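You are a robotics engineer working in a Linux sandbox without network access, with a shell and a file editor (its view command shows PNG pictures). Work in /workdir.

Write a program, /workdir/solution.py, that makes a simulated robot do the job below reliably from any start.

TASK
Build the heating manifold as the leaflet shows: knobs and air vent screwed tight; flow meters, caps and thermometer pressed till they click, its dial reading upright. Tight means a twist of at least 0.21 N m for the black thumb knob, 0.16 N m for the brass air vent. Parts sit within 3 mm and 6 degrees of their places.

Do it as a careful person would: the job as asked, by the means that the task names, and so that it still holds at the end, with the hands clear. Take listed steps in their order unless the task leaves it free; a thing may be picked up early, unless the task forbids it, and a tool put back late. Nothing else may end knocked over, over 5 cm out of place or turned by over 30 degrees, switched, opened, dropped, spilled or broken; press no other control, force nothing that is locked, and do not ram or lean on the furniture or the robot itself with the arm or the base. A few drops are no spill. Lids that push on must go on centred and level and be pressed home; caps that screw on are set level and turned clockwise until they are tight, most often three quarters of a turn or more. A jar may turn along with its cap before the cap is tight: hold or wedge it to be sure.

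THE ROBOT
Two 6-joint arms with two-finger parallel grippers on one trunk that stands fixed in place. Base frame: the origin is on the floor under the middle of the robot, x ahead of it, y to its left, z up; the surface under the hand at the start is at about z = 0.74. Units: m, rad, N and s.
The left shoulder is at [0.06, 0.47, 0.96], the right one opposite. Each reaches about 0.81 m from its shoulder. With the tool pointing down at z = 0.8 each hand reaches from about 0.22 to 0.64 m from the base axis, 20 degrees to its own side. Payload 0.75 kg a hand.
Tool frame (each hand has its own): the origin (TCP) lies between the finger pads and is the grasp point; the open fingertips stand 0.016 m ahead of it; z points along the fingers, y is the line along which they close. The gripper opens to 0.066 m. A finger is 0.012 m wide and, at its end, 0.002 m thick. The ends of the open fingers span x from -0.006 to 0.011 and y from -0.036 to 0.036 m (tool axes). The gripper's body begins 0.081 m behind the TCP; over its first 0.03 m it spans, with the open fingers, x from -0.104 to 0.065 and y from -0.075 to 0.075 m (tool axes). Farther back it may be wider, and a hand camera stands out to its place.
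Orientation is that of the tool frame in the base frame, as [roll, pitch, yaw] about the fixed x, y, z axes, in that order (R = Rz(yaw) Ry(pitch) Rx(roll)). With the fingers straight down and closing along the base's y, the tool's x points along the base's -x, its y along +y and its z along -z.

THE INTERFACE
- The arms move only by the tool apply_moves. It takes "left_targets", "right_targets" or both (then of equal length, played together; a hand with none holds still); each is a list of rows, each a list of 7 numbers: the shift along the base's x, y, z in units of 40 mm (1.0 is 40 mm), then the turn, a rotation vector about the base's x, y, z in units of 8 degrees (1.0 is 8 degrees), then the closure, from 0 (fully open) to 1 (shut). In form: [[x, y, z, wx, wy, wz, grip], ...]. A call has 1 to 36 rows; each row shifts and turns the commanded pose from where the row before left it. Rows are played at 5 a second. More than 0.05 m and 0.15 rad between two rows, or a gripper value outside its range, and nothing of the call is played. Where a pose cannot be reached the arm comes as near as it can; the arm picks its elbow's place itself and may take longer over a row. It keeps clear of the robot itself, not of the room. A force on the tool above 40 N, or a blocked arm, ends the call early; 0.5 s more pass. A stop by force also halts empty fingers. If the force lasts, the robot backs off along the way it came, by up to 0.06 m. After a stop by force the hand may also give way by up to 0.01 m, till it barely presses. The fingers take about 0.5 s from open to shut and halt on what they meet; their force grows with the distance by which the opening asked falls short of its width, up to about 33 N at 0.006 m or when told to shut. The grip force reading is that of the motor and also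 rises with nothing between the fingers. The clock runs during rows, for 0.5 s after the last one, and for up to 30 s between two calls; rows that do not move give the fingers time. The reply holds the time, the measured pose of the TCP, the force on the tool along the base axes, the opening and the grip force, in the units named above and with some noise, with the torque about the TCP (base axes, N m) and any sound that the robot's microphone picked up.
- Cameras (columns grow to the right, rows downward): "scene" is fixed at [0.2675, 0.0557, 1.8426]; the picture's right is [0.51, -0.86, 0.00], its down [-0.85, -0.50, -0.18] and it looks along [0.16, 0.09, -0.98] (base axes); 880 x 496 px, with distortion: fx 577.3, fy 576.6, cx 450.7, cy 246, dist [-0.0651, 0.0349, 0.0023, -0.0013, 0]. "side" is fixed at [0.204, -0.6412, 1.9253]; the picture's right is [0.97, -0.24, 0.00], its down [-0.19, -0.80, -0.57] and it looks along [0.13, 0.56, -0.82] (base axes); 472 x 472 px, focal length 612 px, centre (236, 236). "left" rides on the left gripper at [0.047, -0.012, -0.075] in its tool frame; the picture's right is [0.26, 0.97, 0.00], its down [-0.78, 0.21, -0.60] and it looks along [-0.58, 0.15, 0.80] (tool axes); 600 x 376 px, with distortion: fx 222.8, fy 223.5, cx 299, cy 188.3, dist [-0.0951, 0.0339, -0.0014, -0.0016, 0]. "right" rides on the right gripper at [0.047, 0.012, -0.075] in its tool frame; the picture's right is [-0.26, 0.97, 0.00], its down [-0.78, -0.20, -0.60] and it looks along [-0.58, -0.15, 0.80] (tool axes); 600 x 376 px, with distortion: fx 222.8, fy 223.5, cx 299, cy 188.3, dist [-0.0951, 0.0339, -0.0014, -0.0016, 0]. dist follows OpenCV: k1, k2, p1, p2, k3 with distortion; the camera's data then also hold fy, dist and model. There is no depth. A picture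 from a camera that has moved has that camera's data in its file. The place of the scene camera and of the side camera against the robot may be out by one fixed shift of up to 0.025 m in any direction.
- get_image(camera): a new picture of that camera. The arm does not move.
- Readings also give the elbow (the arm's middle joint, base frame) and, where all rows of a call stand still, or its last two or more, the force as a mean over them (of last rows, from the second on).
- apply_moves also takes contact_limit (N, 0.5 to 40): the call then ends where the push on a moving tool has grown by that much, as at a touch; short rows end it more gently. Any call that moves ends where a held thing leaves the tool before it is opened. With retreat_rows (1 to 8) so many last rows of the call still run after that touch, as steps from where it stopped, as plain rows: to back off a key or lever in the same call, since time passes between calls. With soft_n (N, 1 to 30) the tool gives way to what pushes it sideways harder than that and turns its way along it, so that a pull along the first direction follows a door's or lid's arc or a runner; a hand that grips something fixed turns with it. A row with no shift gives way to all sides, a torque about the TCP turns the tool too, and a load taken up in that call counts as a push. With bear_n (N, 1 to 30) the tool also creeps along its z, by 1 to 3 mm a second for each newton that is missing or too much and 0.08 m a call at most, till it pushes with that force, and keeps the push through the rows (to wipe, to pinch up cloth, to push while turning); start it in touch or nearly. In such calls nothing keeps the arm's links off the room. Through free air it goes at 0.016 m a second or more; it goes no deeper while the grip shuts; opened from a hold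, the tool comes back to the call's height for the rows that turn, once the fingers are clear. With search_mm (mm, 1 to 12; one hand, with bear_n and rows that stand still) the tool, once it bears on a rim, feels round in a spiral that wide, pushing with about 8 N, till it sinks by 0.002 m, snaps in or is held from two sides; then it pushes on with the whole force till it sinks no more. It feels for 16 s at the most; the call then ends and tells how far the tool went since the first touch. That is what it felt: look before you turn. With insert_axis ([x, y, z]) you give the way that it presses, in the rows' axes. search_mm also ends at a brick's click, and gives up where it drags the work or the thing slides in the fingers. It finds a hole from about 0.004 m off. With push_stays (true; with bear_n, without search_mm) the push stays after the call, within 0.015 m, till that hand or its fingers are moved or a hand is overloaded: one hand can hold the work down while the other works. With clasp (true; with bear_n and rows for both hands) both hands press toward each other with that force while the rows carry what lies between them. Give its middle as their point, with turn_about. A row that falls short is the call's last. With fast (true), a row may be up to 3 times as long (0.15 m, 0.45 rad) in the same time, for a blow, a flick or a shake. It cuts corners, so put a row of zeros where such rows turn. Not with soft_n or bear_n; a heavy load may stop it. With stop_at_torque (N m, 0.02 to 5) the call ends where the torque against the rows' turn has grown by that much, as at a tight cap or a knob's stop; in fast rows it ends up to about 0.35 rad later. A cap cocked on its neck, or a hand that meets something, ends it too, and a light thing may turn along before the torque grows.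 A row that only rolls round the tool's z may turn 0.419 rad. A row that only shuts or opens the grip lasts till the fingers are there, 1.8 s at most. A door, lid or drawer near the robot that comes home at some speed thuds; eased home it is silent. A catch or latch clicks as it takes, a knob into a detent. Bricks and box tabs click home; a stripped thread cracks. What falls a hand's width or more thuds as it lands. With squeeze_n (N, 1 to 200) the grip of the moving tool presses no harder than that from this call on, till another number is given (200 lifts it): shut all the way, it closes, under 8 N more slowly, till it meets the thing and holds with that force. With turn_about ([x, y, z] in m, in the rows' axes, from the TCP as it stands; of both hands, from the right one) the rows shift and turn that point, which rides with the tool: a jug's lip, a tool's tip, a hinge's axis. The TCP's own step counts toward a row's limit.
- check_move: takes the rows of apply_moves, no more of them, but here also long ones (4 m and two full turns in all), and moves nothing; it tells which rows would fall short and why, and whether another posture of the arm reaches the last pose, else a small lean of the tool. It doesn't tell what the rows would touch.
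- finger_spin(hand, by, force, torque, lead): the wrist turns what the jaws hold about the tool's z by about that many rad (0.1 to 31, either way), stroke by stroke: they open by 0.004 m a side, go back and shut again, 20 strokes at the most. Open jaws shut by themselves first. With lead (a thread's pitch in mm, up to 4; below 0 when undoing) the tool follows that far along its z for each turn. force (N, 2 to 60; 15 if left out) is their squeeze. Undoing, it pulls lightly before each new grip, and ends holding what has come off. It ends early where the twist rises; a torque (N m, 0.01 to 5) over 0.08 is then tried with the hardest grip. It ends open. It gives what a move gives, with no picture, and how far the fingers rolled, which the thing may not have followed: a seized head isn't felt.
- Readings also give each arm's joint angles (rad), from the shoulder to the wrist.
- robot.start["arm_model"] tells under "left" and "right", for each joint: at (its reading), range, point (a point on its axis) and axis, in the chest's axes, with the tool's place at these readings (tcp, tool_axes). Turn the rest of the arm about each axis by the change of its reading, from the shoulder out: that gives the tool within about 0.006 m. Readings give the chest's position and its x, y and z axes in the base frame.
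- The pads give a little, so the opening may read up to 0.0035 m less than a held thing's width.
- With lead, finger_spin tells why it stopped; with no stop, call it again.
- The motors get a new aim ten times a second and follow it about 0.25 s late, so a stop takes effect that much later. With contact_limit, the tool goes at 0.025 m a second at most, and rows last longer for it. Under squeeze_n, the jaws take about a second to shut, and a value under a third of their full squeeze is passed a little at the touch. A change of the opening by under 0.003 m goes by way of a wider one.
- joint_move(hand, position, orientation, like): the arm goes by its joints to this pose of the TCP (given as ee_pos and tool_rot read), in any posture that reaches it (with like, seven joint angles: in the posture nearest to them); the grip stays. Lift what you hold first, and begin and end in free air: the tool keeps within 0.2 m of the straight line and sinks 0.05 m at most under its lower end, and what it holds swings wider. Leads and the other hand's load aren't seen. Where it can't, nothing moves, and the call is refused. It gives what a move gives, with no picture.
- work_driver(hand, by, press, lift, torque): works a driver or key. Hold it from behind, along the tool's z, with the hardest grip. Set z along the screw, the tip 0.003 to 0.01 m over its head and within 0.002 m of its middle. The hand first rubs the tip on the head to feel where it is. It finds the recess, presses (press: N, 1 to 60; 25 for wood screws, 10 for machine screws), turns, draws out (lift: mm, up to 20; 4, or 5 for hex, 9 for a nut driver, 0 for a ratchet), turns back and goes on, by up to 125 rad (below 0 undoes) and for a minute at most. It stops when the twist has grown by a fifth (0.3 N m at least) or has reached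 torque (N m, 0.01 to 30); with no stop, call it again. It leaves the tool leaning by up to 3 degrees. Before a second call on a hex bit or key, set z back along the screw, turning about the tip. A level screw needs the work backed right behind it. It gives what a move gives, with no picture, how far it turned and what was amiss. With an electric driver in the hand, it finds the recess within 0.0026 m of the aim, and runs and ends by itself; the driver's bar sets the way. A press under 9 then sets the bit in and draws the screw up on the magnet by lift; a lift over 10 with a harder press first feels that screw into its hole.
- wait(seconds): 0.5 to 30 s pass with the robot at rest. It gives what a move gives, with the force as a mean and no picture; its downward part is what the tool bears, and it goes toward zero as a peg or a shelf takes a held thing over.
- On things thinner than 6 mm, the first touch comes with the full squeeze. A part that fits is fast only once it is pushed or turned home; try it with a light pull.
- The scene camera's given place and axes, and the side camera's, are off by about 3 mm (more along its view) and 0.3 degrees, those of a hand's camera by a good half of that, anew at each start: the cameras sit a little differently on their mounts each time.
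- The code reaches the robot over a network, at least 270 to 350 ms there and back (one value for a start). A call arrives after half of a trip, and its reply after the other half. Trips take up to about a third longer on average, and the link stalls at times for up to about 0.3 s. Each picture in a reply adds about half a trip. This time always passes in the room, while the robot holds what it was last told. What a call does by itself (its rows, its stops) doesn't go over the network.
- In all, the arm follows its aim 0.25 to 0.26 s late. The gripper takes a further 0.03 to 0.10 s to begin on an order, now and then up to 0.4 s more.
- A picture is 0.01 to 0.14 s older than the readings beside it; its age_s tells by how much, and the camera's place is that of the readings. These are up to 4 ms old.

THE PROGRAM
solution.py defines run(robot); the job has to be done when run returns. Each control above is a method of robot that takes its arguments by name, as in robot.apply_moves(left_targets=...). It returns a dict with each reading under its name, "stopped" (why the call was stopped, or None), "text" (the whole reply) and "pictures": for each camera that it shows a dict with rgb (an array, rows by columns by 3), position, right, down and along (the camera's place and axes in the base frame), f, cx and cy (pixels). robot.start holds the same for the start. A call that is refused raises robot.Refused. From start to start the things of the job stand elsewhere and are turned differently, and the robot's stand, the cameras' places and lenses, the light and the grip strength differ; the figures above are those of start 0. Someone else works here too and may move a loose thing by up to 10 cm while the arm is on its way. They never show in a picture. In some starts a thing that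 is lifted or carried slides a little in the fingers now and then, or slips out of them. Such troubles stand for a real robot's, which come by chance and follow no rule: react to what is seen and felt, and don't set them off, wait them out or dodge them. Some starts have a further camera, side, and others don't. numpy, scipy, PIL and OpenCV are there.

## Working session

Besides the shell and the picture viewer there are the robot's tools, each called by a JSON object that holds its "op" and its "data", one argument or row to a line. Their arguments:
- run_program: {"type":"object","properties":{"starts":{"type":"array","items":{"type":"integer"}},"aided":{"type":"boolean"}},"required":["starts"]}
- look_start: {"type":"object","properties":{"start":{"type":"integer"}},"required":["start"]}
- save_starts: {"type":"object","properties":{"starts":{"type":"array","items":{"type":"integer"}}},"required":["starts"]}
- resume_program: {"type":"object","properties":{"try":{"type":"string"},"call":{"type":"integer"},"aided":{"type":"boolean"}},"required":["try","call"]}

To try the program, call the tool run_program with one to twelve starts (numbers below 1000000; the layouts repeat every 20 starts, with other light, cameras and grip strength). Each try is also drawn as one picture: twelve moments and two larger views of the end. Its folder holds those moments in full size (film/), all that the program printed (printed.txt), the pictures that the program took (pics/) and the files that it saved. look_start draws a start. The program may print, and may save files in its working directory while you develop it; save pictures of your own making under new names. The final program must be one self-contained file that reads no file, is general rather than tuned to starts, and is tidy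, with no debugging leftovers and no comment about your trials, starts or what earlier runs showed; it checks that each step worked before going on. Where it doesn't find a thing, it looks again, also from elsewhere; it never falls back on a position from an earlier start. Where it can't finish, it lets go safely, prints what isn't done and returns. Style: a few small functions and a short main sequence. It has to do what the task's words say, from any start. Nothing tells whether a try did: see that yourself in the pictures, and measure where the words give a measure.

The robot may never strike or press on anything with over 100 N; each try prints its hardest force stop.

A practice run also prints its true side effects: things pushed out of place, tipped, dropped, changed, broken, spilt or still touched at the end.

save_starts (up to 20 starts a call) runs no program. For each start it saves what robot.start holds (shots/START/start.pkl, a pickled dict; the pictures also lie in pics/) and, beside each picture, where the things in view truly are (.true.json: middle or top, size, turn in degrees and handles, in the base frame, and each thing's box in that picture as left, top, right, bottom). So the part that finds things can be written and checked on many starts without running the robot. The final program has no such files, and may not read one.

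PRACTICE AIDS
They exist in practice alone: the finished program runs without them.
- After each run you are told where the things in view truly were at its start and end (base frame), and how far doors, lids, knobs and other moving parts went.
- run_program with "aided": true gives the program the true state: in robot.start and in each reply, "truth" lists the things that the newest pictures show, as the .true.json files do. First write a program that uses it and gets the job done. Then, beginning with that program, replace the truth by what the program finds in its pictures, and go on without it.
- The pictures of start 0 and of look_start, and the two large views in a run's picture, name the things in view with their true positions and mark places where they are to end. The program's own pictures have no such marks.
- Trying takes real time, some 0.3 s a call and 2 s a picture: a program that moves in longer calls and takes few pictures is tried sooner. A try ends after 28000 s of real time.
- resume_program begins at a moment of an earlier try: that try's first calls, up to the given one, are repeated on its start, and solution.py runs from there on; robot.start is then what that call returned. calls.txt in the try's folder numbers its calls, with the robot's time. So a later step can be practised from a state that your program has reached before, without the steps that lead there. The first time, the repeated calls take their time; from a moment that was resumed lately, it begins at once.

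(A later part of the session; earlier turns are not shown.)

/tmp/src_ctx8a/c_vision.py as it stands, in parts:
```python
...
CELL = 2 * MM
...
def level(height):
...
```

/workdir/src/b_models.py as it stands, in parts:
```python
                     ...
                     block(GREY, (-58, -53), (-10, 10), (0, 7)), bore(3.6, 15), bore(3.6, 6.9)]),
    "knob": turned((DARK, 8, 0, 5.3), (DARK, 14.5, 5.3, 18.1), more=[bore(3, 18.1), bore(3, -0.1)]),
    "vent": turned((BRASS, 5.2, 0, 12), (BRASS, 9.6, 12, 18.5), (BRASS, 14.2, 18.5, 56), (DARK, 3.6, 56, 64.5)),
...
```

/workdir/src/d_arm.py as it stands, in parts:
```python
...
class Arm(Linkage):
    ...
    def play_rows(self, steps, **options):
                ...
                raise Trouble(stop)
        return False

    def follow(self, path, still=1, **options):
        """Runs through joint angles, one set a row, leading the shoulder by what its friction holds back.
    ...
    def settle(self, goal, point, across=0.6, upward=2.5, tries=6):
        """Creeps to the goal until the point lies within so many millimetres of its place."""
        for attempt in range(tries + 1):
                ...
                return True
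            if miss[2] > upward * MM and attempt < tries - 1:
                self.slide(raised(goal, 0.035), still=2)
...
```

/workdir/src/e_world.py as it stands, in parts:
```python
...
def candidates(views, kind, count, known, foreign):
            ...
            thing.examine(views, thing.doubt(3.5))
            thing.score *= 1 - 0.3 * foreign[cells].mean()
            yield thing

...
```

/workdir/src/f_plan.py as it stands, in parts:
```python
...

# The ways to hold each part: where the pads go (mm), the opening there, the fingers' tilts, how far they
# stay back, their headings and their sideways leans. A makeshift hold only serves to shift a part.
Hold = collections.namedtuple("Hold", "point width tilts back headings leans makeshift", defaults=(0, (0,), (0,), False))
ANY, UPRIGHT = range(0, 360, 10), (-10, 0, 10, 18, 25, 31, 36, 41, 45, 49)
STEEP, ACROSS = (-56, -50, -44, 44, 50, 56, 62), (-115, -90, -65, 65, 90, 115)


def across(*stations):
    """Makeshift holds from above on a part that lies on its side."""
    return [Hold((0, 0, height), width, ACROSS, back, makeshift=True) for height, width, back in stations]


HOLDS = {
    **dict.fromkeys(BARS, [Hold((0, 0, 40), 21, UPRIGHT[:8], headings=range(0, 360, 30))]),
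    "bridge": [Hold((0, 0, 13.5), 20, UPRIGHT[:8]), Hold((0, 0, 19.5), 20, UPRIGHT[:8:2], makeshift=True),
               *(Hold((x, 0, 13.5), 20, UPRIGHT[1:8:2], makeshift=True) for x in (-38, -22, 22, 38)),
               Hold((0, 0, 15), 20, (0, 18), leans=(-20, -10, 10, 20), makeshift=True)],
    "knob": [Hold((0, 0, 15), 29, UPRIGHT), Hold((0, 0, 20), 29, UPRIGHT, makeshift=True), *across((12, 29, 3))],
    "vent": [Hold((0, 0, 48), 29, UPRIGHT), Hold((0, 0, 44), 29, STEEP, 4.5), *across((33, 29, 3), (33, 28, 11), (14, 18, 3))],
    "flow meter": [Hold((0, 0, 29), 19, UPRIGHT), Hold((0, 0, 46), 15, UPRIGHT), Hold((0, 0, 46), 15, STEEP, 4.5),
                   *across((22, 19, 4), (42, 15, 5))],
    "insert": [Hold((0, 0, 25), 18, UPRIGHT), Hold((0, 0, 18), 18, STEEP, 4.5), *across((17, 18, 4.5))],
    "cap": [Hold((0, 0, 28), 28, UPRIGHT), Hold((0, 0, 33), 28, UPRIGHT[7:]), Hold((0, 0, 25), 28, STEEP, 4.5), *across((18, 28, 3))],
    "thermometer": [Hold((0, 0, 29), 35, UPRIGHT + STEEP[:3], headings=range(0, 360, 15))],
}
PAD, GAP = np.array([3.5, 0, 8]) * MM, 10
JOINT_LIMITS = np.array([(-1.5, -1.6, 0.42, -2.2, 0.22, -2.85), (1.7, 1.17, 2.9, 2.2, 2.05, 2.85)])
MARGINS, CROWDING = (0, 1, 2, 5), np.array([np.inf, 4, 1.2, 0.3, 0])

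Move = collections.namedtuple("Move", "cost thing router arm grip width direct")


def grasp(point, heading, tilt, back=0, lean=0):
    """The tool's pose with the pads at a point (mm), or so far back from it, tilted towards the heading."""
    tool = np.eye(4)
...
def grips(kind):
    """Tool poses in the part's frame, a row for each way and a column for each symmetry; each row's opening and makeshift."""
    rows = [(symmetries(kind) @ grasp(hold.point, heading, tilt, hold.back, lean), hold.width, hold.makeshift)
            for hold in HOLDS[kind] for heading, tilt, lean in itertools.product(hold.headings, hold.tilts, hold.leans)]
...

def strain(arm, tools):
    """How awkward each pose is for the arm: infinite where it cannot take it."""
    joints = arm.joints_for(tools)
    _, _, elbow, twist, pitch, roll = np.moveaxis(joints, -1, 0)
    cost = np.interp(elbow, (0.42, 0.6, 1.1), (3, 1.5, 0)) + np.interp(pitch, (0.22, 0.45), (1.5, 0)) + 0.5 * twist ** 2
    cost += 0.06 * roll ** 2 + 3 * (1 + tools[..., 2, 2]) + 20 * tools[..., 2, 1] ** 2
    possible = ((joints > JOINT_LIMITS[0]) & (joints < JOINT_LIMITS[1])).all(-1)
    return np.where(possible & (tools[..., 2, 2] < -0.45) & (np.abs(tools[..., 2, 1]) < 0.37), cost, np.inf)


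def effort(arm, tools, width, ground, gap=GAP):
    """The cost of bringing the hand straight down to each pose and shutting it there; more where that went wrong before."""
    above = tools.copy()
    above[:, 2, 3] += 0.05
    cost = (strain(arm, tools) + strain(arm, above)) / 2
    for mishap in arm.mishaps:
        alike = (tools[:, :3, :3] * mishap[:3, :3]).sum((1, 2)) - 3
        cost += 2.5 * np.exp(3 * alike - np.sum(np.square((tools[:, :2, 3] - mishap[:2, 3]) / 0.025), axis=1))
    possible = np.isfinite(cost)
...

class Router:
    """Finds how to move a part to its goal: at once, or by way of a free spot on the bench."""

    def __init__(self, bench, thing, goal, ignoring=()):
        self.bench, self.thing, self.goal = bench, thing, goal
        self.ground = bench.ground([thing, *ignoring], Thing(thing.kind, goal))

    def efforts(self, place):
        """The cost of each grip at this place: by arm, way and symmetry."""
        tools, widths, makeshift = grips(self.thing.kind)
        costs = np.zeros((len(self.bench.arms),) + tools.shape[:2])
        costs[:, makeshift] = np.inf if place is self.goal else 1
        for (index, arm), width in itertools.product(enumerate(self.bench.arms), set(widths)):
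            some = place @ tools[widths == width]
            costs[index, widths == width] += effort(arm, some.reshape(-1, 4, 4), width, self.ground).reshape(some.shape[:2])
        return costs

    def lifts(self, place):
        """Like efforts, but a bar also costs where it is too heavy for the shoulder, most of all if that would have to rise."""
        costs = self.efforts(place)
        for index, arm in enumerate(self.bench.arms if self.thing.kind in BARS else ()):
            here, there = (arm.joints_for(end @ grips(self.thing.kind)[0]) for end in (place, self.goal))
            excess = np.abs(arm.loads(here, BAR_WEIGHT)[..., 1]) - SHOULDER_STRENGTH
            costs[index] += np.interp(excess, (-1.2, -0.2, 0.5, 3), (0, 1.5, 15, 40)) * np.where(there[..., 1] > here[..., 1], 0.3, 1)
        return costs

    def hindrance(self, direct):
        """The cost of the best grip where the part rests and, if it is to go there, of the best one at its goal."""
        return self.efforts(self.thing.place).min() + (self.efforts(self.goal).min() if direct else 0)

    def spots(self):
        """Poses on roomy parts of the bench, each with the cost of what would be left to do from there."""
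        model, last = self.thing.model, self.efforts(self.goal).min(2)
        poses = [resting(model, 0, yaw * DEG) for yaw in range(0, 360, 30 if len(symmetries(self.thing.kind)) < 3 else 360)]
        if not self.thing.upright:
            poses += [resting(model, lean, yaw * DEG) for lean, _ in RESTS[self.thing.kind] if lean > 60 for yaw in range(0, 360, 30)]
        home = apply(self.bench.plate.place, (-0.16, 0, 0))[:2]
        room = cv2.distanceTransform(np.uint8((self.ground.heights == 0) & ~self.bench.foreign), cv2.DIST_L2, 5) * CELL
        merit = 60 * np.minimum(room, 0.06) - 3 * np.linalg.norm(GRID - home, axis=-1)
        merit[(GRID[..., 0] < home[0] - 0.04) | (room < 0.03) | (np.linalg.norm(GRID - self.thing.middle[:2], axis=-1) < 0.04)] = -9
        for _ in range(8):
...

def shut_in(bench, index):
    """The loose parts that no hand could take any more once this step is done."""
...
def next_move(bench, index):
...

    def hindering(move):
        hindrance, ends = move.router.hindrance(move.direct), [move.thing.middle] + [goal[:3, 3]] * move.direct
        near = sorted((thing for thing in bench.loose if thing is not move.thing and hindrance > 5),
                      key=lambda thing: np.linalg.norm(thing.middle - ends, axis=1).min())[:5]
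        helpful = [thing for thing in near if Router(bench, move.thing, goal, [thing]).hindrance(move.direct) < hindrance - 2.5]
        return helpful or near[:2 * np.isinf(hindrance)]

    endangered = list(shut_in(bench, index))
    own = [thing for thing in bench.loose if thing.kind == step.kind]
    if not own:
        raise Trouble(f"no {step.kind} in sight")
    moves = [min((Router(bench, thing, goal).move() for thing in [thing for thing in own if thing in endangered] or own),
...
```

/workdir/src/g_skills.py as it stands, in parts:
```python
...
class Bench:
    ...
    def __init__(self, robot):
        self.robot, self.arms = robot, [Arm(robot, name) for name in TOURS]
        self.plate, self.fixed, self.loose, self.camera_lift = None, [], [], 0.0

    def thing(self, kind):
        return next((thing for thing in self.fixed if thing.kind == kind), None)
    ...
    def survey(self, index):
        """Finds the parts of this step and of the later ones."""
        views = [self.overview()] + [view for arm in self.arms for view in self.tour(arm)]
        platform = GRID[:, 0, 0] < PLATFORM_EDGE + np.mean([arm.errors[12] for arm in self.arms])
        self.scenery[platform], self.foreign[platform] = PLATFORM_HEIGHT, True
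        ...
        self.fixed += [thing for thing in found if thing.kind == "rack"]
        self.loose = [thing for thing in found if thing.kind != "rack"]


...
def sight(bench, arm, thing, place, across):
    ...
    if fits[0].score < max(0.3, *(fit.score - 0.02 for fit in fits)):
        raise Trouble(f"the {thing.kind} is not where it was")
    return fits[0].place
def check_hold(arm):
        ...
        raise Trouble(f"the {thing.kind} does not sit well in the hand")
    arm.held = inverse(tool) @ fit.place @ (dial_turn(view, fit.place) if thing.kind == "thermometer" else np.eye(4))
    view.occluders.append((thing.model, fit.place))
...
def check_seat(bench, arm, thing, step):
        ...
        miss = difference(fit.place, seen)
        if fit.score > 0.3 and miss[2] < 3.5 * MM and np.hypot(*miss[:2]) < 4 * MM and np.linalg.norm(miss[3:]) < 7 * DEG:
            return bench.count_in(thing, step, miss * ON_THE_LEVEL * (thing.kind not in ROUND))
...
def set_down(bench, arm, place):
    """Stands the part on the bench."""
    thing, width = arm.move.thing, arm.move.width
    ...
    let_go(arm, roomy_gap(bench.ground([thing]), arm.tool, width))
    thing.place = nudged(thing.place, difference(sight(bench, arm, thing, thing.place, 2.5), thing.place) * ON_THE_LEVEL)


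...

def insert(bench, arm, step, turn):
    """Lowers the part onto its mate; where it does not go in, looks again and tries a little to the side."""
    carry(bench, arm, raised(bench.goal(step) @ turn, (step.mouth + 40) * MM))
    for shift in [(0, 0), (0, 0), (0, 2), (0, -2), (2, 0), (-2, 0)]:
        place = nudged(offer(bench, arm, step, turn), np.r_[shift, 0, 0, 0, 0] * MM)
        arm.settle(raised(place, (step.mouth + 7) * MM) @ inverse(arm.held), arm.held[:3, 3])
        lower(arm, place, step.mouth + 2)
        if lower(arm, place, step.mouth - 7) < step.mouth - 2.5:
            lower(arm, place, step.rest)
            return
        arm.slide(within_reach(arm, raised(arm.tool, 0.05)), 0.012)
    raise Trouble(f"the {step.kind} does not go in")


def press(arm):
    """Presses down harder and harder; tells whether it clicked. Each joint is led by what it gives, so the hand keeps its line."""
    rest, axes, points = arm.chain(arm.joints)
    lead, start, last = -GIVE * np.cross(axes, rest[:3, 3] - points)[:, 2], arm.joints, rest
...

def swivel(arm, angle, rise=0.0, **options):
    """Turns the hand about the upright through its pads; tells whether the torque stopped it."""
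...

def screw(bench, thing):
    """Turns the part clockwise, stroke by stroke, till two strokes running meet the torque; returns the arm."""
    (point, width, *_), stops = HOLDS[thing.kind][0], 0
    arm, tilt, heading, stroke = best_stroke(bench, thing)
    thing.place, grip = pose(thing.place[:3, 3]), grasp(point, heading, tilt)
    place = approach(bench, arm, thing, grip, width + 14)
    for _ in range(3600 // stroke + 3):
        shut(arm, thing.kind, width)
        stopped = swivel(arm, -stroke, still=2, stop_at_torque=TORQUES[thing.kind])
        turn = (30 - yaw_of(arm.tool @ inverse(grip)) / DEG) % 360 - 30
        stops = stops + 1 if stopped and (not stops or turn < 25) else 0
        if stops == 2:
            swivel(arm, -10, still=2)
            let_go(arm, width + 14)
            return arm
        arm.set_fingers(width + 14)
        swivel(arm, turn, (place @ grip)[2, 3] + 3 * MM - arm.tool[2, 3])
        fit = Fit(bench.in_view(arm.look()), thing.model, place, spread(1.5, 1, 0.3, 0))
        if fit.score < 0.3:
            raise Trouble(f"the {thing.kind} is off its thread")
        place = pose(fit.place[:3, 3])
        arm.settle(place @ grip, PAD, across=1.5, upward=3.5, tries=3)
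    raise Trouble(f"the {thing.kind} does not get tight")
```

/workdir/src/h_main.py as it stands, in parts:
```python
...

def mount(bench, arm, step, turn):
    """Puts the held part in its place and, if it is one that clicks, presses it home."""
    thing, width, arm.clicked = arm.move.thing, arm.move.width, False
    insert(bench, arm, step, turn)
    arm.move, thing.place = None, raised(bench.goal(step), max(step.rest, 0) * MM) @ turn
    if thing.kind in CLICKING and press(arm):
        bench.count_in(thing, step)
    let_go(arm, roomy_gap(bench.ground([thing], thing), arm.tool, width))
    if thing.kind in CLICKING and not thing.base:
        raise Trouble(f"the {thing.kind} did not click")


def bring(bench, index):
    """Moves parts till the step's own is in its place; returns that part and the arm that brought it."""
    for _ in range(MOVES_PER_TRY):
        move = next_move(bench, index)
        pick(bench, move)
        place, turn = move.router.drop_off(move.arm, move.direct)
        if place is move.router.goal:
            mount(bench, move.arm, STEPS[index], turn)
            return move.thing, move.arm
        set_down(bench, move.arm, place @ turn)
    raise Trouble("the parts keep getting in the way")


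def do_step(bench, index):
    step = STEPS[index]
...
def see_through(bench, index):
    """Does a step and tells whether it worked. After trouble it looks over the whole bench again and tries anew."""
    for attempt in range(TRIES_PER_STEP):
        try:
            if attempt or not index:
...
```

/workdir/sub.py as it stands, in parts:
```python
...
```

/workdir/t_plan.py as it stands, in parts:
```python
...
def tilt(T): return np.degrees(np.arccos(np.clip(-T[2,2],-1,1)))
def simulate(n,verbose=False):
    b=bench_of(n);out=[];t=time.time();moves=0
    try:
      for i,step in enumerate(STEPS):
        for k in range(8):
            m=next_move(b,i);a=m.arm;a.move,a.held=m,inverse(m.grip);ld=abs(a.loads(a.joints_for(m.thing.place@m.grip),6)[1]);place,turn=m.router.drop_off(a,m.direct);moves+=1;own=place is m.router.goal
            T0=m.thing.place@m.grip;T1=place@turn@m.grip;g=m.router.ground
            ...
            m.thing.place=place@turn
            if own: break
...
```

View /workdir/v/a.png

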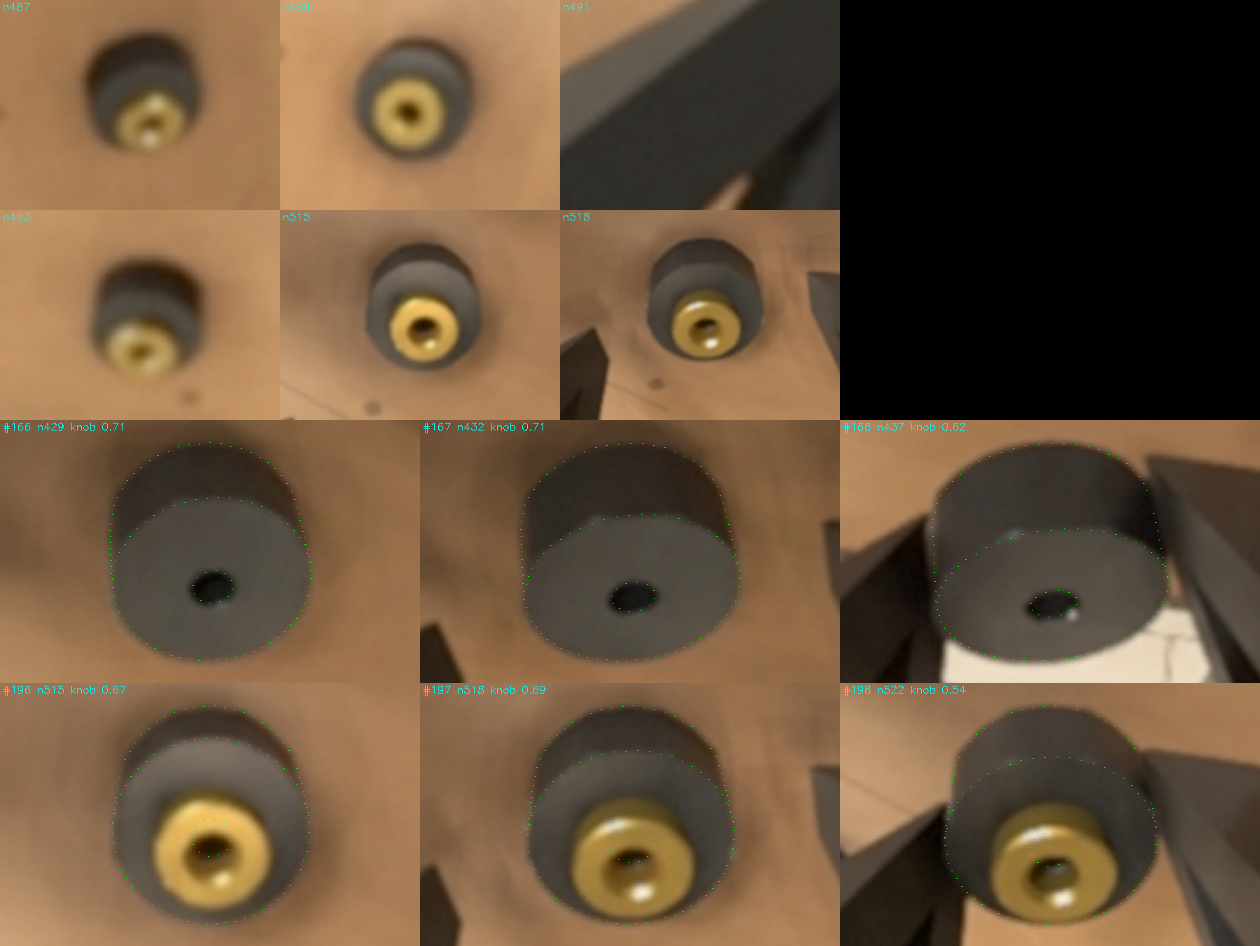

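```bash
cd /workdir && cat > /tmp/a.py <<'E'
from sub import *
sub('b','"knob": turned((DARK, 8, 0, 5.3)','"knob": turned((BRASS, 8, 0, 5.3)')
sub('e','''            thing.score *= 1 - 0.3 * foreign[cells].mean()
''','''            thing.score *= (1 - 0.3 * foreign[cells].mean()) * (1 if thing.upright else 0.93)
''')
# ---- holds
between('f','# The ways to hold each part','PAD, GAP','''# The ways to hold each part: where the pads go (mm), the opening there, the fingers' tilts, how far they
# stay back, their headings and their sideways leans. A makeshift hold only serves to shift or turn a part.
Hold = collections.namedtuple("Hold", "point width tilts back headings leans makeshift", defaults=(0, (0,), (0,), False))
ANY, UPRIGHT = range(0, 360, 10), (-10, 0, 10, 18, 25, 31, 36, 41, 45, 49)
STEEP, ACROSS = (-56, -50, -44, 44, 50, 56, 62), (-115, -90, -65, 65, 90, 115)
FROM_BELOW = (-143, -137, -131, -125, 137, 143, 149, 165, 180)


def makeshift(tilts, *stations):
    """Holds on a part that has fallen over, each at a height along its axis and with an opening."""
    return [Hold((0, 0, height), width, tilts, back, makeshift=True) for height, width, back in stations]


HOLDS = {
    **dict.fromkeys(BARS, [Hold((0, 0, 42), 21, UPRIGHT[:9], headings=range(0, 360, 30))]),
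    "bridge": [Hold((0, 0, 13.5), 20, UPRIGHT), Hold((0, 0, 19.5), 20, UPRIGHT[:8:2], makeshift=True),
               *(Hold((x, 0, 13.5), 20, UPRIGHT[1:8:2], makeshift=True) for x in (-38, -22, 22, 38)),
               Hold((0, 0, 15), 20, (0, 18), leans=(-20, -10, 10, 20), makeshift=True), *makeshift(FROM_BELOW, (7.5, 20, 4)),
               Hold((0, 0, 11), 8, (-41, -36, -31, 0, 36, 41, 45, 49), 4, leans=(90,), makeshift=True)],
    "knob": [Hold((0, 0, 16), 29, UPRIGHT), Hold((0, 0, 12), 29, STEEP, 4.5), Hold((0, 0, 20), 29, UPRIGHT, makeshift=True),
             *makeshift(ACROSS, (12, 29, 3)), *makeshift(FROM_BELOW, (9, 29, 4))],
    "vent": [Hold((0, 0, 48), 29, UPRIGHT), Hold((0, 0, 44), 29, STEEP, 4.5), *makeshift(FROM_BELOW, (32, 29, 4.5)),
             *makeshift(ACROSS, (33, 29, 3), (33, 28, 11), (14, 18, 3))],
    "flow meter": [Hold((0, 0, 29), 19, UPRIGHT), Hold((0, 0, 46), 15, UPRIGHT), Hold((0, 0, 46), 15, STEEP, 4.5),
                   *makeshift(ACROSS, (22, 19, 4), (42, 15, 5))],
    "insert": [Hold((0, 0, 25), 18, UPRIGHT), Hold((0, 0, 18), 18, STEEP, 4.5), *makeshift(ACROSS, (17, 18, 4.5)),
               *makeshift(FROM_BELOW, (14, 18, 4))],
    "cap": [Hold((0, 0, 28), 28, UPRIGHT), Hold((0, 0, 33), 28, UPRIGHT[7:]), Hold((0, 0, 25), 28, STEEP, 4.5),
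            *makeshift(ACROSS, (18, 28, 3)), *makeshift(FROM_BELOW, (16, 28, 4.5))],
    "thermometer": [Hold((0, 0, 29), 35, UPRIGHT + STEEP[:3], headings=range(0, 360, 15)),
                    Hold((0, 0, 27), 35, STEEP, 4, range(0, 360, 15), makeshift=True),
                    Hold((0, 0, 24.5), 35, FROM_BELOW, 4, range(0, 360, 15), makeshift=True)],
}
''')
sub('f','''JOINT_LIMITS = np.array([(-1.5, -1.6, 0.42, -2.2, 0.22, -2.85), (1.7, 1.17, 2.9, 2.2, 2.05, 2.85)])
''','''JOINT_LIMITS = np.array([(-1.5, -1.6, 0.42, -2.4, 0.18, -2.98), (1.7, 1.2, 2.9, 2.4, 2.12, 2.98)])
''')
sub('f','''    rows = [(symmetries(kind) @ grasp(hold.point, heading, tilt, hold.back, lean), hold.width, hold.makeshift)''','''    rows = [(symmetries(kind) @ grasp(hold.point, heading, tilt, hold.back, lean), hold.width, hold.makeshift)''')
between('f','def strain(','def effort(','''def strain(arm, tools):
    """How awkward each pose is for the arm: infinite where it cannot take it."""
    joints = arm.joints_for(tools)
    _, _, elbow, twist, pitch, roll = np.moveaxis(joints, -1, 0)
    room = np.minimum(joints - JOINT_LIMITS[0], JOINT_LIMITS[1] - joints).min(-1)
    cost = np.interp(elbow, (0.42, 0.6, 0.8, 1.1), (3, 2.5, 1.3, 0)) + np.interp(pitch, (0.2, 0.45), (1.2, 0)) + 0.5 * twist ** 2
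    cost += np.interp(room, (0, 0.12), (2.5, 0)) + 0.06 * roll ** 2 + 3 * (1 + tools[..., 2, 2]) + 20 * tools[..., 2, 1] ** 2
    return np.where((room > 0) & (tools[..., 2, 2] < -0.42) & (np.abs(tools[..., 2, 1]) < 0.37), cost, np.inf)


def burden(arm, tools):
    """How hard it is to carry a bar over each pose: that takes a bent elbow and all the shoulder has."""
    joints = arm.joints_for(pose((0, 0, 0.1)) @ tools)
    load = np.abs(arm.loads(joints, BAR_WEIGHT)[..., 1]) - SHOULDER_STRENGTH
    return np.interp(joints[..., 2], (0.55, 0.75, 0.95), (20, 4, 0)) + np.interp(load, (1, 2, 3.3), (0, 2, 15))


''')
between('f','class Router:','def shut_in','''class Router:
    """Finds how to move a part to its goal: at once, or by way of a free spot on the bench."""

    def __init__(self, bench, thing, goal, ignoring=()):
        self.bench, self.thing, self.goal = bench, thing, goal
        self.ground = bench.ground([thing, *ignoring], Thing(thing.kind, goal))

    def effort(self, arm, tools, width):
        return effort(arm, tools, width, self.ground) + (burden(arm, tools) if self.thing.kind in BARS else 0)

    def efforts(self, place):
        """The cost of each grip at this place: by arm, way and symmetry."""
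        tools, widths, makeshifts = grips(self.thing.kind)
        costs = np.full((len(self.bench.arms),) + tools.shape[:2], np.inf)
        tools = place @ tools
        for (index, arm), width in itertools.product(enumerate(self.bench.arms), set(widths)):
            some = (widths == width)[:, None] & (tools[..., 2, 2] < -0.42) & (np.abs(tools[..., 2, 1]) < 0.37)
            costs[index, some] = self.effort(arm, tools[some], width)
        costs[:, makeshifts] += np.inf if place is self.goal else 1
        return costs

    def lifts(self, place):
        """Like efforts, but a bar also costs where it is too heavy for the shoulder, most of all if that would have to rise."""
        costs = self.efforts(place)
        for index, arm in enumerate(self.bench.arms if self.thing.kind in BARS else ()):
            here, there = (arm.joints_for(end @ grips(self.thing.kind)[0]) for end in (place, self.goal))
            excess = np.abs(arm.loads(here, BAR_WEIGHT)[..., 1]) - SHOULDER_STRENGTH
            costs[index] += np.interp(excess, (-1.2, -0.2, 0.5, 3), (0, 1.5, 15, 40)) * np.where(there[..., 1] > here[..., 1], 0.3, 1)
        return costs

    def hindrance(self, direct):
        """The cost of the best grip where the part rests and, if it is to go there, of the best one at its goal."""
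        return self.efforts(self.thing.place).min() + (self.efforts(self.goal).min() if direct else 0)

    def attitudes(self):
        """How the part may be put down: upright or, if it has fallen over, halfway there."""
        kind, model = self.thing.kind, self.thing.model
        poses = [resting(model, 0, yaw * DEG) for yaw in range(0, 360, 30 if len(symmetries(kind)) < 3 else 360)]
        halfway = [resting(model, 100 if kind in ROUND else 87, yaw * DEG) for yaw in range(0, 360, 30)]
        return poses + halfway * (not self.thing.upright and kind not in BARS)

    def spots(self):
        """Poses on roomy parts of the bench, each with the cost of that spot."""
        home = apply(self.bench.plate.place, (-0.16, 0, 0))
        room = cv2.distanceTransform(np.uint8((self.ground.heights == 0) & ~self.bench.foreign), cv2.DIST_L2, 5) * CELL
        centres = level(0)[::2, ::2].reshape(-1, 3)
        centres = centres[centres[:, 0] > home[0] - 0.06]
        for attitude in self.attitudes():
            feet = centres[:, None] + apply(attitude, self.thing.model.points[::5])
            column, row = np.moveaxis(np.clip(on_grid(feet), 0, np.array(room.shape[::-1]) - 1).astype(int), -1, 0)
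            clearance = room[row, column].min(1)
            costs = 2 + 60 * np.maximum((0.02 if self.thing.kind in BARS else 0.045) - clearance, 0)
            costs += np.where(clearance > 8 * MM, 3 * np.linalg.norm(centres - home, axis=1), np.inf)
            for visit in [self.thing.place, *self.bench.visits]:
                alike = np.trace(visit[:3, :3].T @ attitude[:3, :3]) > 2.8 or self.thing.kind in ROUND and self.thing.upright
                costs += 3 * alike * (np.linalg.norm(centres - apply(visit, self.thing.model.middle), axis=1) < 0.05)
            for _ in range(8):
                centre = centres[costs.argmin()]
                if np.isfinite(costs.min()):
                    yield pose(centre) @ attitude, costs.min()
                costs[np.linalg.norm(centres - centre, axis=1) < 0.07] = np.inf

    def best(self, arrival, direct, enough=6.5):
        """The cheapest destination, given a function that tells the costs of the ways to arrive at one."""
        costs, place = arrival(self.goal) if direct else np.array([np.inf]), self.goal
        if costs.min() > enough:
            last = self.efforts(self.goal).min(2)
            routes = [(arrival(spot) + cost, spot) for spot, cost in self.spots()]
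            for first, spot in sorted(routes, key=lambda route: route[0].min()):
                if first.min() < costs.min():
                    whole = first + min((self.lifts(spot).min(2) + last).min(), 16)
                    costs, place = (whole, spot) if whole.min() < costs.min() else (costs, place)
        return costs.min(), np.unravel_index(costs.argmin(), costs.shape), place

    def move(self, direct=True):
        """The next move of the part from where it rests."""
        first = self.lifts(self.thing.place)
        if np.isinf(first.min()):
            return Move(np.inf, self.thing, self, None, None, None, direct)
        cost, way, place = self.best(lambda place: first.min(2) + self.efforts(place).min(2), direct)
        tools, widths, _ = grips(self.thing.kind)
        arm, row = way if np.isfinite(cost) else (0, 0)
        return Move(cost, self.thing, self, self.bench.arms[arm], tools[row, first[arm, row].argmin()], widths[row],
                    place is self.goal)

    def drop_off(self, arm, direct):
        """Where to take the part as it sits in the hand, and how turned."""
        choices, grip = symmetries(self.thing.kind), inverse(arm.held)
        cost, way, place = self.best(lambda place: self.effort(arm, place @ choices @ grip, arm.move.width), direct, 12)
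        if np.isinf(cost):
            raise Trouble(f"nowhere to put the {self.thing.kind}")
        return place, choices[way]


''')
between('f','    def hindering(move):','    endangered =','''    def hindering(move):
        own = move is moves[0] and (move.direct or np.isinf(move.router.efforts(goal).min()) or move.thing.upright)
        hindrance, ends = move.router.hindrance(own), [move.thing.middle] + [goal[:3, 3]] * bool(own)
        near = sorted((thing for thing in bench.loose if thing is not move.thing and hindrance > 5),
                      key=lambda thing: np.linalg.norm(thing.middle - ends, axis=1).min())[:5]

        def helps(things):
            return Router(bench, move.thing, goal, things).hindrance(own) < hindrance - 2.5
        return [thing for thing in near if helps([thing])] or near[:2 * (np.isinf(hindrance) and helps(near))]

''')
sub('g','''        self.plate, self.fixed, self.loose, self.camera_lift = None, [], [], 0.0
''','''        self.plate, self.fixed, self.loose, self.camera_lift = None, [], [], 0.0
        self.visits, self.glimpses = [], []
''')
E
python3 - < /tmp/a.py; grep -n "direct" src/*.py | cut -c1-150
```

```text
src/f_plan.py:56:Move = collections.namedtuple("Move", "cost thing router arm grip width direct")
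src/f_plan.py:173:    def hindrance(self, direct):
src/f_plan.py:175:        return self.efforts(self.thing.place).min() + (self.efforts(self.goal).min() if direct else 0)
src/f_plan.py:205:    def best(self, arrival, direct, enough=6.5):
src/f_plan.py:207:        costs, place = arrival(self.goal) if direct else np.array([np.inf]), self.goal
src/f_plan.py:217:    def move(self, direct=True):
src/f_plan.py:221:            return Move(np.inf, self.thing, self, None, None, None, direct)
src/f_plan.py:222:        cost, way, place = self.best(lambda place: first.min(2) + self.efforts(place).min(2), direct)
src/f_plan.py:228:    def drop_off(self, arm, direct):
src/f_plan.py:231:        cost, way, place = self.best(lambda place: self.effort(arm, place @ choices @ grip, arm.move.width), direct, 12)
src/f_plan.py:256:        return Router(bench, thing, bench.goal(its_step)).move(direct=False)
src/f_plan.py:259:        own = move is moves[0] and (move.direct or np.isinf(move.router.efforts(goal).min()) or move.thing.upright)
src/h_main.py:25:        place, turn = move.router.drop_off(move.arm, move.direct)
src/h_main.py:52:                    place, turn = arm.move.router.drop_off(arm, direct=False)
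```

```bash
cd /workdir && cat > /tmp/a.py <<'E'
from sub import *
sub('f','''        own = move is moves[0] and (move.direct or np.isinf(move.router.efforts(goal).min()) or move.thing.upright)
        hindrance, ends = move.router.hindrance(own), [move.thing.middle] + [goal[:3, 3]] * bool(own)
''','''        own = move is moves[0]
        hindrance, ends = move.router.hindrance(own), [move.thing.middle] + [goal[:3, 3]] * own
''')
sub('f','near[:2 * (np.isinf(hindrance) and helps(near))]','(near[:2] if np.isinf(hindrance) and helps(near) else [])')
between('d','            if miss[2] > upward * MM and attempt','        return False\n\n    def set_fingers','''            if attempt < tries and miss[2] > upward * MM:
                self.slide(raised(goal, 0.035), still=2)
                self.slide(raised(goal, 0.012), 0.015)
                self.creep(raised(goal, min(0.7 * miss[2], 0.007)), point)
            elif attempt < tries:
                self.creep(goal, point)
''')
sub('d','''"""Creeps to the goal until the point lies within so many millimetres of its place."""''','''"""Creeps to the goal until the point lies within so many millimetres of its place; from too low it comes down anew."""''')
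sub('g','''        views = [self.overview()] + [view for arm in self.arms for view in self.tour(arm)]
''','''        views = [self.overview()] + [view for arm in self.arms for view in self.tour(arm)] + self.glimpses
''')
sub('g','''        self.loose = [thing for thing in found if thing.kind != "rack"]
''','''        self.loose, self.glimpses = [thing for thing in found if thing.kind != "rack"], []
''')
sub('g','''        raise Trouble(f"the {thing.kind} is not where it was")''','''        bench.glimpses.append(view)
        raise Trouble(f"the {thing.kind} is not where it was")''')
sub('g','''dial_turn(view, fit.place) if thing.kind == "thermometer" else np.eye(4))''','''dial_turn(view, fit.place) if thing.kind == "thermometer" and arm.move.direct else np.eye(4))''')
sub('g','miss[2] < 3.5 * MM and np.hypot','abs(miss[2]) < 3.5 * MM and np.hypot')
sub('g','''    """Stands the part on the bench."""''','''    """Puts the part on the bench."""''')
sub('g','''    thing.place = nudged(thing.place, difference(sight(bench, arm, thing, thing.place, 2.5), thing.place) * ON_THE_LEVEL)
''','''    bench.visits.append(place)
    if thing.upright:
        thing.place = nudged(thing.place, difference(sight(bench, arm, thing, thing.place, 2.5), thing.place) * ON_THE_LEVEL)
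''')
# press before insert
s=open('src/g_skills.py').read();i=s.index('def insert(');j=s.index('def press(');k=s.index('def swivel(')
new='''def insert(bench, arm, step, turn):
    """Lowers the part onto its mate and presses it home if it clicks; failing that, looks again and tries a little to the side."""
    arm.clicked = False
    carry(bench, arm, raised(bench.goal(step) @ turn, (step.mouth + 40) * MM))
    for shift in [(0, 0), (0, 0), (0, 2), (0, -2), (2, 0), (-2, 0)]:
        place = nudged(offer(bench, arm, step, turn), np.r_[shift, 0, 0, 0, 0] * MM)
        arm.settle(raised(place, (step.mouth + 7) * MM) @ inverse(arm.held), arm.held[:3, 3], upward=3.5)
        lower(arm, place, step.mouth + 2)
        entered = (lower(arm, place, step.mouth - 7) < step.mouth - 2.5
                   and lower(arm, place, step.rest) < 0.6 * step.mouth + 0.4 * step.rest)
        if (arm.clicked or entered and press(arm)) if step.kind in CLICKING else entered:
            return
        arm.slide(within_reach(arm, raised(arm.tool, 0.05)), 0.012)
    raise Trouble(f"the {step.kind} does not go in")


'''
open('src/g_skills.py','w').write(s[:i]+s[j:k]+new+s[k:])
between('g','def screw(',None,'''def screw(bench, thing):
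    """Turns the part clockwise, stroke by stroke, till two strokes running meet the torque; returns the arm."""
    (point, width, *_), stops = HOLDS[thing.kind][0], 0
    arm, tilt, heading, stroke = best_stroke(bench, thing)
    thing.place, grip = pose(thing.place[:3, 3]), grasp(point, heading, tilt)
    place = approach(bench, arm, thing, grip, width + 14)
    for _ in range(3600 // stroke + 8):
        arm.settle(place @ grip, PAD, across=1.5, upward=3.5, tries=3)
        if abs(arm.miss(place @ grip, PAD)[2]) > 5 * MM:
            continue
        shut(arm, thing.kind, width)
        height = arm.tool[2, 3]
        stopped = swivel(arm, -stroke, -3 * MM, still=2, stop_at_torque=TORQUES[thing.kind])
        turn = (30 - yaw_of(arm.tool @ inverse(grip)) / DEG) % 360 - 30
        stops = stops + 1 if stopped and (not stops or turn < 25) else 0
        if stops == 2:
            swivel(arm, -10, still=2)
            let_go(arm, width + 14)
            return arm
        if arm.tool[2, 3] > height + 3 * MM:
            arm.slide(raised(arm.tool, height - arm.tool[2, 3]), still=2)
        arm.set_fingers(width + 14)
        swivel(arm, turn, (place @ grip)[2, 3] + 3 * MM - arm.tool[2, 3])
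        fit = Fit(bench.in_view(arm.look()), thing.model, place, spread(1.5, 1, 0.3, 0))
        if fit.score < 0.3:
            raise Trouble(f"the {thing.kind} is off its thread")
        place = pose(fit.place[:3, 3])
    raise Trouble(f"the {thing.kind} does not get tight")
''')
between('h','def mount(','def do_step','''def mount(bench, arm, step, turn):
    """Puts the held part in its place; a click tells that it is home."""
    thing, width = arm.move.thing, arm.move.width
    insert(bench, arm, step, turn)
    arm.move, thing.place = None, raised(bench.goal(step), max(step.rest, 0) * MM) @ turn
    if thing.kind in CLICKING:
        bench.count_in(thing, step)
    let_go(arm, roomy_gap(bench.ground([thing], thing), arm.tool, width))


def bring(bench, index):
    """Moves parts till the step's own is in its place; returns that part and the arm that brought it."""
    for _ in range(MOVES_PER_TRY):
        move = next_move(bench, index)
        pick(bench, move)
        place, turn = move.router.drop_off(move.arm, move.direct)
        if place is move.router.goal:
            mount(bench, move.arm, STEPS[index], turn)
            return move.thing, move.arm
        set_down(bench, move.arm, place @ turn)
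        if not move.thing.upright:
            bench.survey(index)
    raise Trouble("the parts keep getting in the way")


''')
sub('h','''    for attempt in range(TRIES_PER_STEP):
        try:''','''    bench.visits = []
    for attempt in range(TRIES_PER_STEP):
        try:''')
sub('/workdir/t_plan.py','a.move,a.held=m,inverse(m.grip);','a.move,a.held=m,inverse(m.grip);P=pose(apply(inverse(a.held),PAD));a.held=a.held@P@pose(R.normal(0,.001,3),R.normal(0,2*DEG,3)*(1,1,.3))@inverse(P);')
sub('/workdir/t_plan.py','    b=bench_of(n);out=[]','    b=b or bench_of(n);R=np.random.default_rng(int(n));out=[]')
sub('/workdir/t_plan.py','def simulate(n,verbose=False):','def simulate(n,verbose=False,b=None,first=0,last=20):')
sub('/workdir/t_plan.py','for i,step in enumerate(STEPS):','for i,step in list(enumerate(STEPS))[first:last]:\n        b.visits=[]')
sub('/workdir/t_plan.py','            m.thing.place=place@turn\n','''            m.thing.place=place@turn;b.visits.append(place)
            if not m.thing.upright:
                lean=next((r.lean for r in RESTS[m.thing.kind] if 60<r.lean<120),90);z=m.thing.place[:3,2];m.thing.place=pose((*m.thing.middle[:2],BENCH))@resting(m.thing.model,lean,np.arctan2(z[1],z[0]))
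''')
sub('/workdir/t_plan.py','''" L%.1f q%.2f-%.2f"%(ld,a.joints_for(T0)[1],a.joints_for(T1)[1])''','''" L%.1f/%.1f e%.2f"%(ld,abs(a.loads(a.joints_for(T1),6)[1]),min(a.joints_for(raised(T,.1))[2] for T in (T0,T1)))''')
E
python3 - < /tmp/a.py; time sh tp.sh
```

```text
120 moves 25 17s 0.~L:cap(657,37)->(664,424) c7.9 t44 0.L:suppl(389,107) c1.3 t25 L11.7/15.5 e0.99 1.L:retur(305,43) c0.1 t10 L12.5/14.8 e1.00 ~ ~ S90 S80 16.R:cap(425,-181) c4.0 t41 crowd0.0/1.2 ~ ~
121 moves 24 23s 0.~L:knob(601,40)->(424,424) c6.2 t41 0.~L:suppl(365,21)->(524,477) c5.3 t18 L13.9/11.8 e1.38 0.L:suppl(524,484) c1.1 t25 L13.3/15.3 e1.07 1.L:retur(220,52) c0.5 t10 L12.6/14.6 e1.00 ~ 3.~R:bridg(563,-103)->(304,-16) c5.3 t18 S90
122 moves 23 19s 0.~L:cap(601,-8)->(324,-196) c8.1 t44 0.L:suppl(311,11) c0.8 t25 L12.8/15.4 e1.01 1.L:retur(231,34) c0.1 t10 L11.9/14.8 e1.00 ~ ~ S90
123 moves 23 19s 0.L:suppl(401,13) c2.5 t36 L13.9/15.6 e1.10 1.L:retur(313,58) c0.3 t18 L12.2/15.2 e1.02 ~ ~ S100 S80 ~
124 moves 24 18s 0.L:suppl(326,34) c0.8 t25 L12.5/15.3 e1.05 1.L:retur(258,56) c0.5 t10 L12.4/14.8 e1.02 ~ ~ S90 9.~L:cap(618,47)->(324,44) c7.1 t41 10.~L:inser(598,98)->(344,-56) c5.2 t31
125 moves 22 13s 0.L:suppl(343,55) c0.7 t25 L12.3/15.3 e1.05 1.~L:bridg(391,3)->(344,64) c7.4 t10 crowd3.0/0.0 1.L:retur(264,-18) c2.6 t31 L13.8/14.9 e0.93 ~ S90 18.R:cap(325,-250) c3.7 t45 crowd0.0/1.2
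126 moves 23 19s 0.~L:cap(597,38)->(604,344) c6.3 t41 0.L:suppl(341,62) c0.7 t25 L12.6/15.3 e1.07 1.L:retur(257,77) c0.1 t10 L11.7/14.7 e1.05 ~ S90 ~
127 moves 23 18s 0.L:suppl(329,31) c0.8 t25 L13.2/15.4 e1.04 1.L:retur(224,5) c0.4 t10 L13.5/14.8 e1.02 ~ ~ 6.L:vent(386,235) c10.6 t50 crowd7.0/0.0 S90 9.~L:inser(579,87)->(304,64) c5.9 t31 18.R:cap(670,-123) c4.2 t45 crowd0.0/1.2
128 moves 25 23s 0.~L:cap(621,34)->(484,424) c6.7 t44 0.L:suppl(343,81) c0.7 t25 L11.8/15.4 e1.01 1.L:retur(261,59) c0.1 t10 L11.9/14.8 e1.00 ~ 3.~R:bridg(239,-210)->(304,-16) c6.3 t10 ~ S90 ~
129 moves 23 13s 0.~L:knob(592,-22)->(484,544) c11.2 t49 0.L:suppl(336,89) c0.3 t18 L11.9/14.8 e1.11 1.L:retur(247,115) c0.0 t0 L10.9/14.4 e1.03 ~ S100 S90 ~
130 moves 23 25s 0.~R:cap(582,-8)->(564,-176) c7.0 t41 0.L:suppl(324,51) c0.7 t25 L12.3/15.3 e1.05 1.L:retur(257,51) c0.5 t10 L13.1/14.5 e1.01 ~ ~ S90 10.L:flow (243,401) c6.8 t56 crowd3.0/0.0
131 moves 23 18s 0.~L:flow (386,83)->(644,304) c6.1 t45 0.L:suppl(341,51) c0.8 t25 L12.2/15.3 e1.06 1.L:retur(254,5) c0.1 t10 L12.9/14.7 e1.04 ~ ~ S90 18.R:cap(508,-240) c4.1 t45 crowd0.0/1.2 19.L:therm(567,294) c4.3 t25 crowd3.0/0.0
132 moves 22 16s 0.~R:cap(615,-22)->(464,-176) c8.5 t45 0.L:suppl(336,41) c0.7 t25 L12.5/15.2 e1.08 1.L:retur(223,37) c0.3 t10 L12.1/14.8 e0.98 ~ S90
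133 moves 25 24s 0.~L:therm(630,134)->(344,444) c7.3 t25 0.~L:cap(658,41)->(664,284) c9.5 t50 0.~L:suppl(391,91)->(371,84) c5.5 t10 L13.1/14.0 e1.15 0.L:suppl(364,84) c3.0 t36 L11.8/15.7 e1.08 1.L:retur(294,70) c0.4 t18 L11.8/15.2 e1.00 ~ ~ S100 S80
134 moves 24 24s 0.L:suppl(385,111) c0.9 t25 L12.1/15.5 e1.01 1.L:retur(274,109) c0.1 t10 L11.1/14.8 e1.03 ~ S90 S80 17.~R:cap(725,-174)->(364,104) c6.0 t44 18.~R:cap(646,-35)->(364,104) c6.2 t44 ~
135 moves 26 24s 0.~L:cap(647,80)->(384,224) c6.7 t44 0.L:suppl(380,28) c1.3 t31 L13.6/15.2 e1.16 1.L:retur(309,114) c0.1 t10 L11.6/14.8 e1.01 ~ ~ S90 S80 ~ ~ 19.~L:therm(641,225)->(364,124) c6.2 t36
136 moves 23 31s 0.L:suppl(322,29) c0.7 t25 L12.9/15.3 e1.06 1.L:retur(230,66) c0.1 t10 L11.5/14.7 e1.04 ~ S90 10.~L:flow (581,362)->(264,133) c8.3 t10 14.~L:inser(551,300)->(331,156) c8.1 t10
137 moves 23 13s 0.~L:knob(584,-16)->(544,424) c8.8 t44 0.L:suppl(341,101) c2.7 t25 L13.9/15.3 e0.97 1.L:retur(266,32) c0.1 t10 L13.0/14.8 e1.02 ~ S90 9.~L:cap(586,90)->(304,64) c6.7 t25
138 moves 26 28s 0.~L:inser(671,122)->(324,-156) c7.9 t41 0.~L:cap(644,36)->(364,424) c9.6 t50 0.~L:suppl(414,-1)->(444,477) c9.7 t31 L14.3/9.2 e1.42 0.L:suppl(444,484) c2.7 t41 L12.6/15.6 e1.12 1.L:retur(299,50) c0.4 t18 L12.3/15.3 e0.97 ~ ~ S100 S80 19.~L:therm(622,202)->(364,44) c5.7 t25
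139 moves 26 21s 0.~L:cap(653,71)->(504,564) c8.1 t44 0.L:suppl(361,162) c0.3 t18 L11.0/15.1 e1.01 1.L:retur(289,142) c0.1 t0 L11.1/14.6 e0.97 3.~R:bridg(557,-56)->(344,144) c7.3 t41 ~ S90 S90 10.~L:cap(655,185)->(344,144) c5.8 t41 ~ 19.~L:therm(720,387)->(344,144) c5.1 t36
real	3m46.752s
user	6m44.288s
sys	0m3.805s
```

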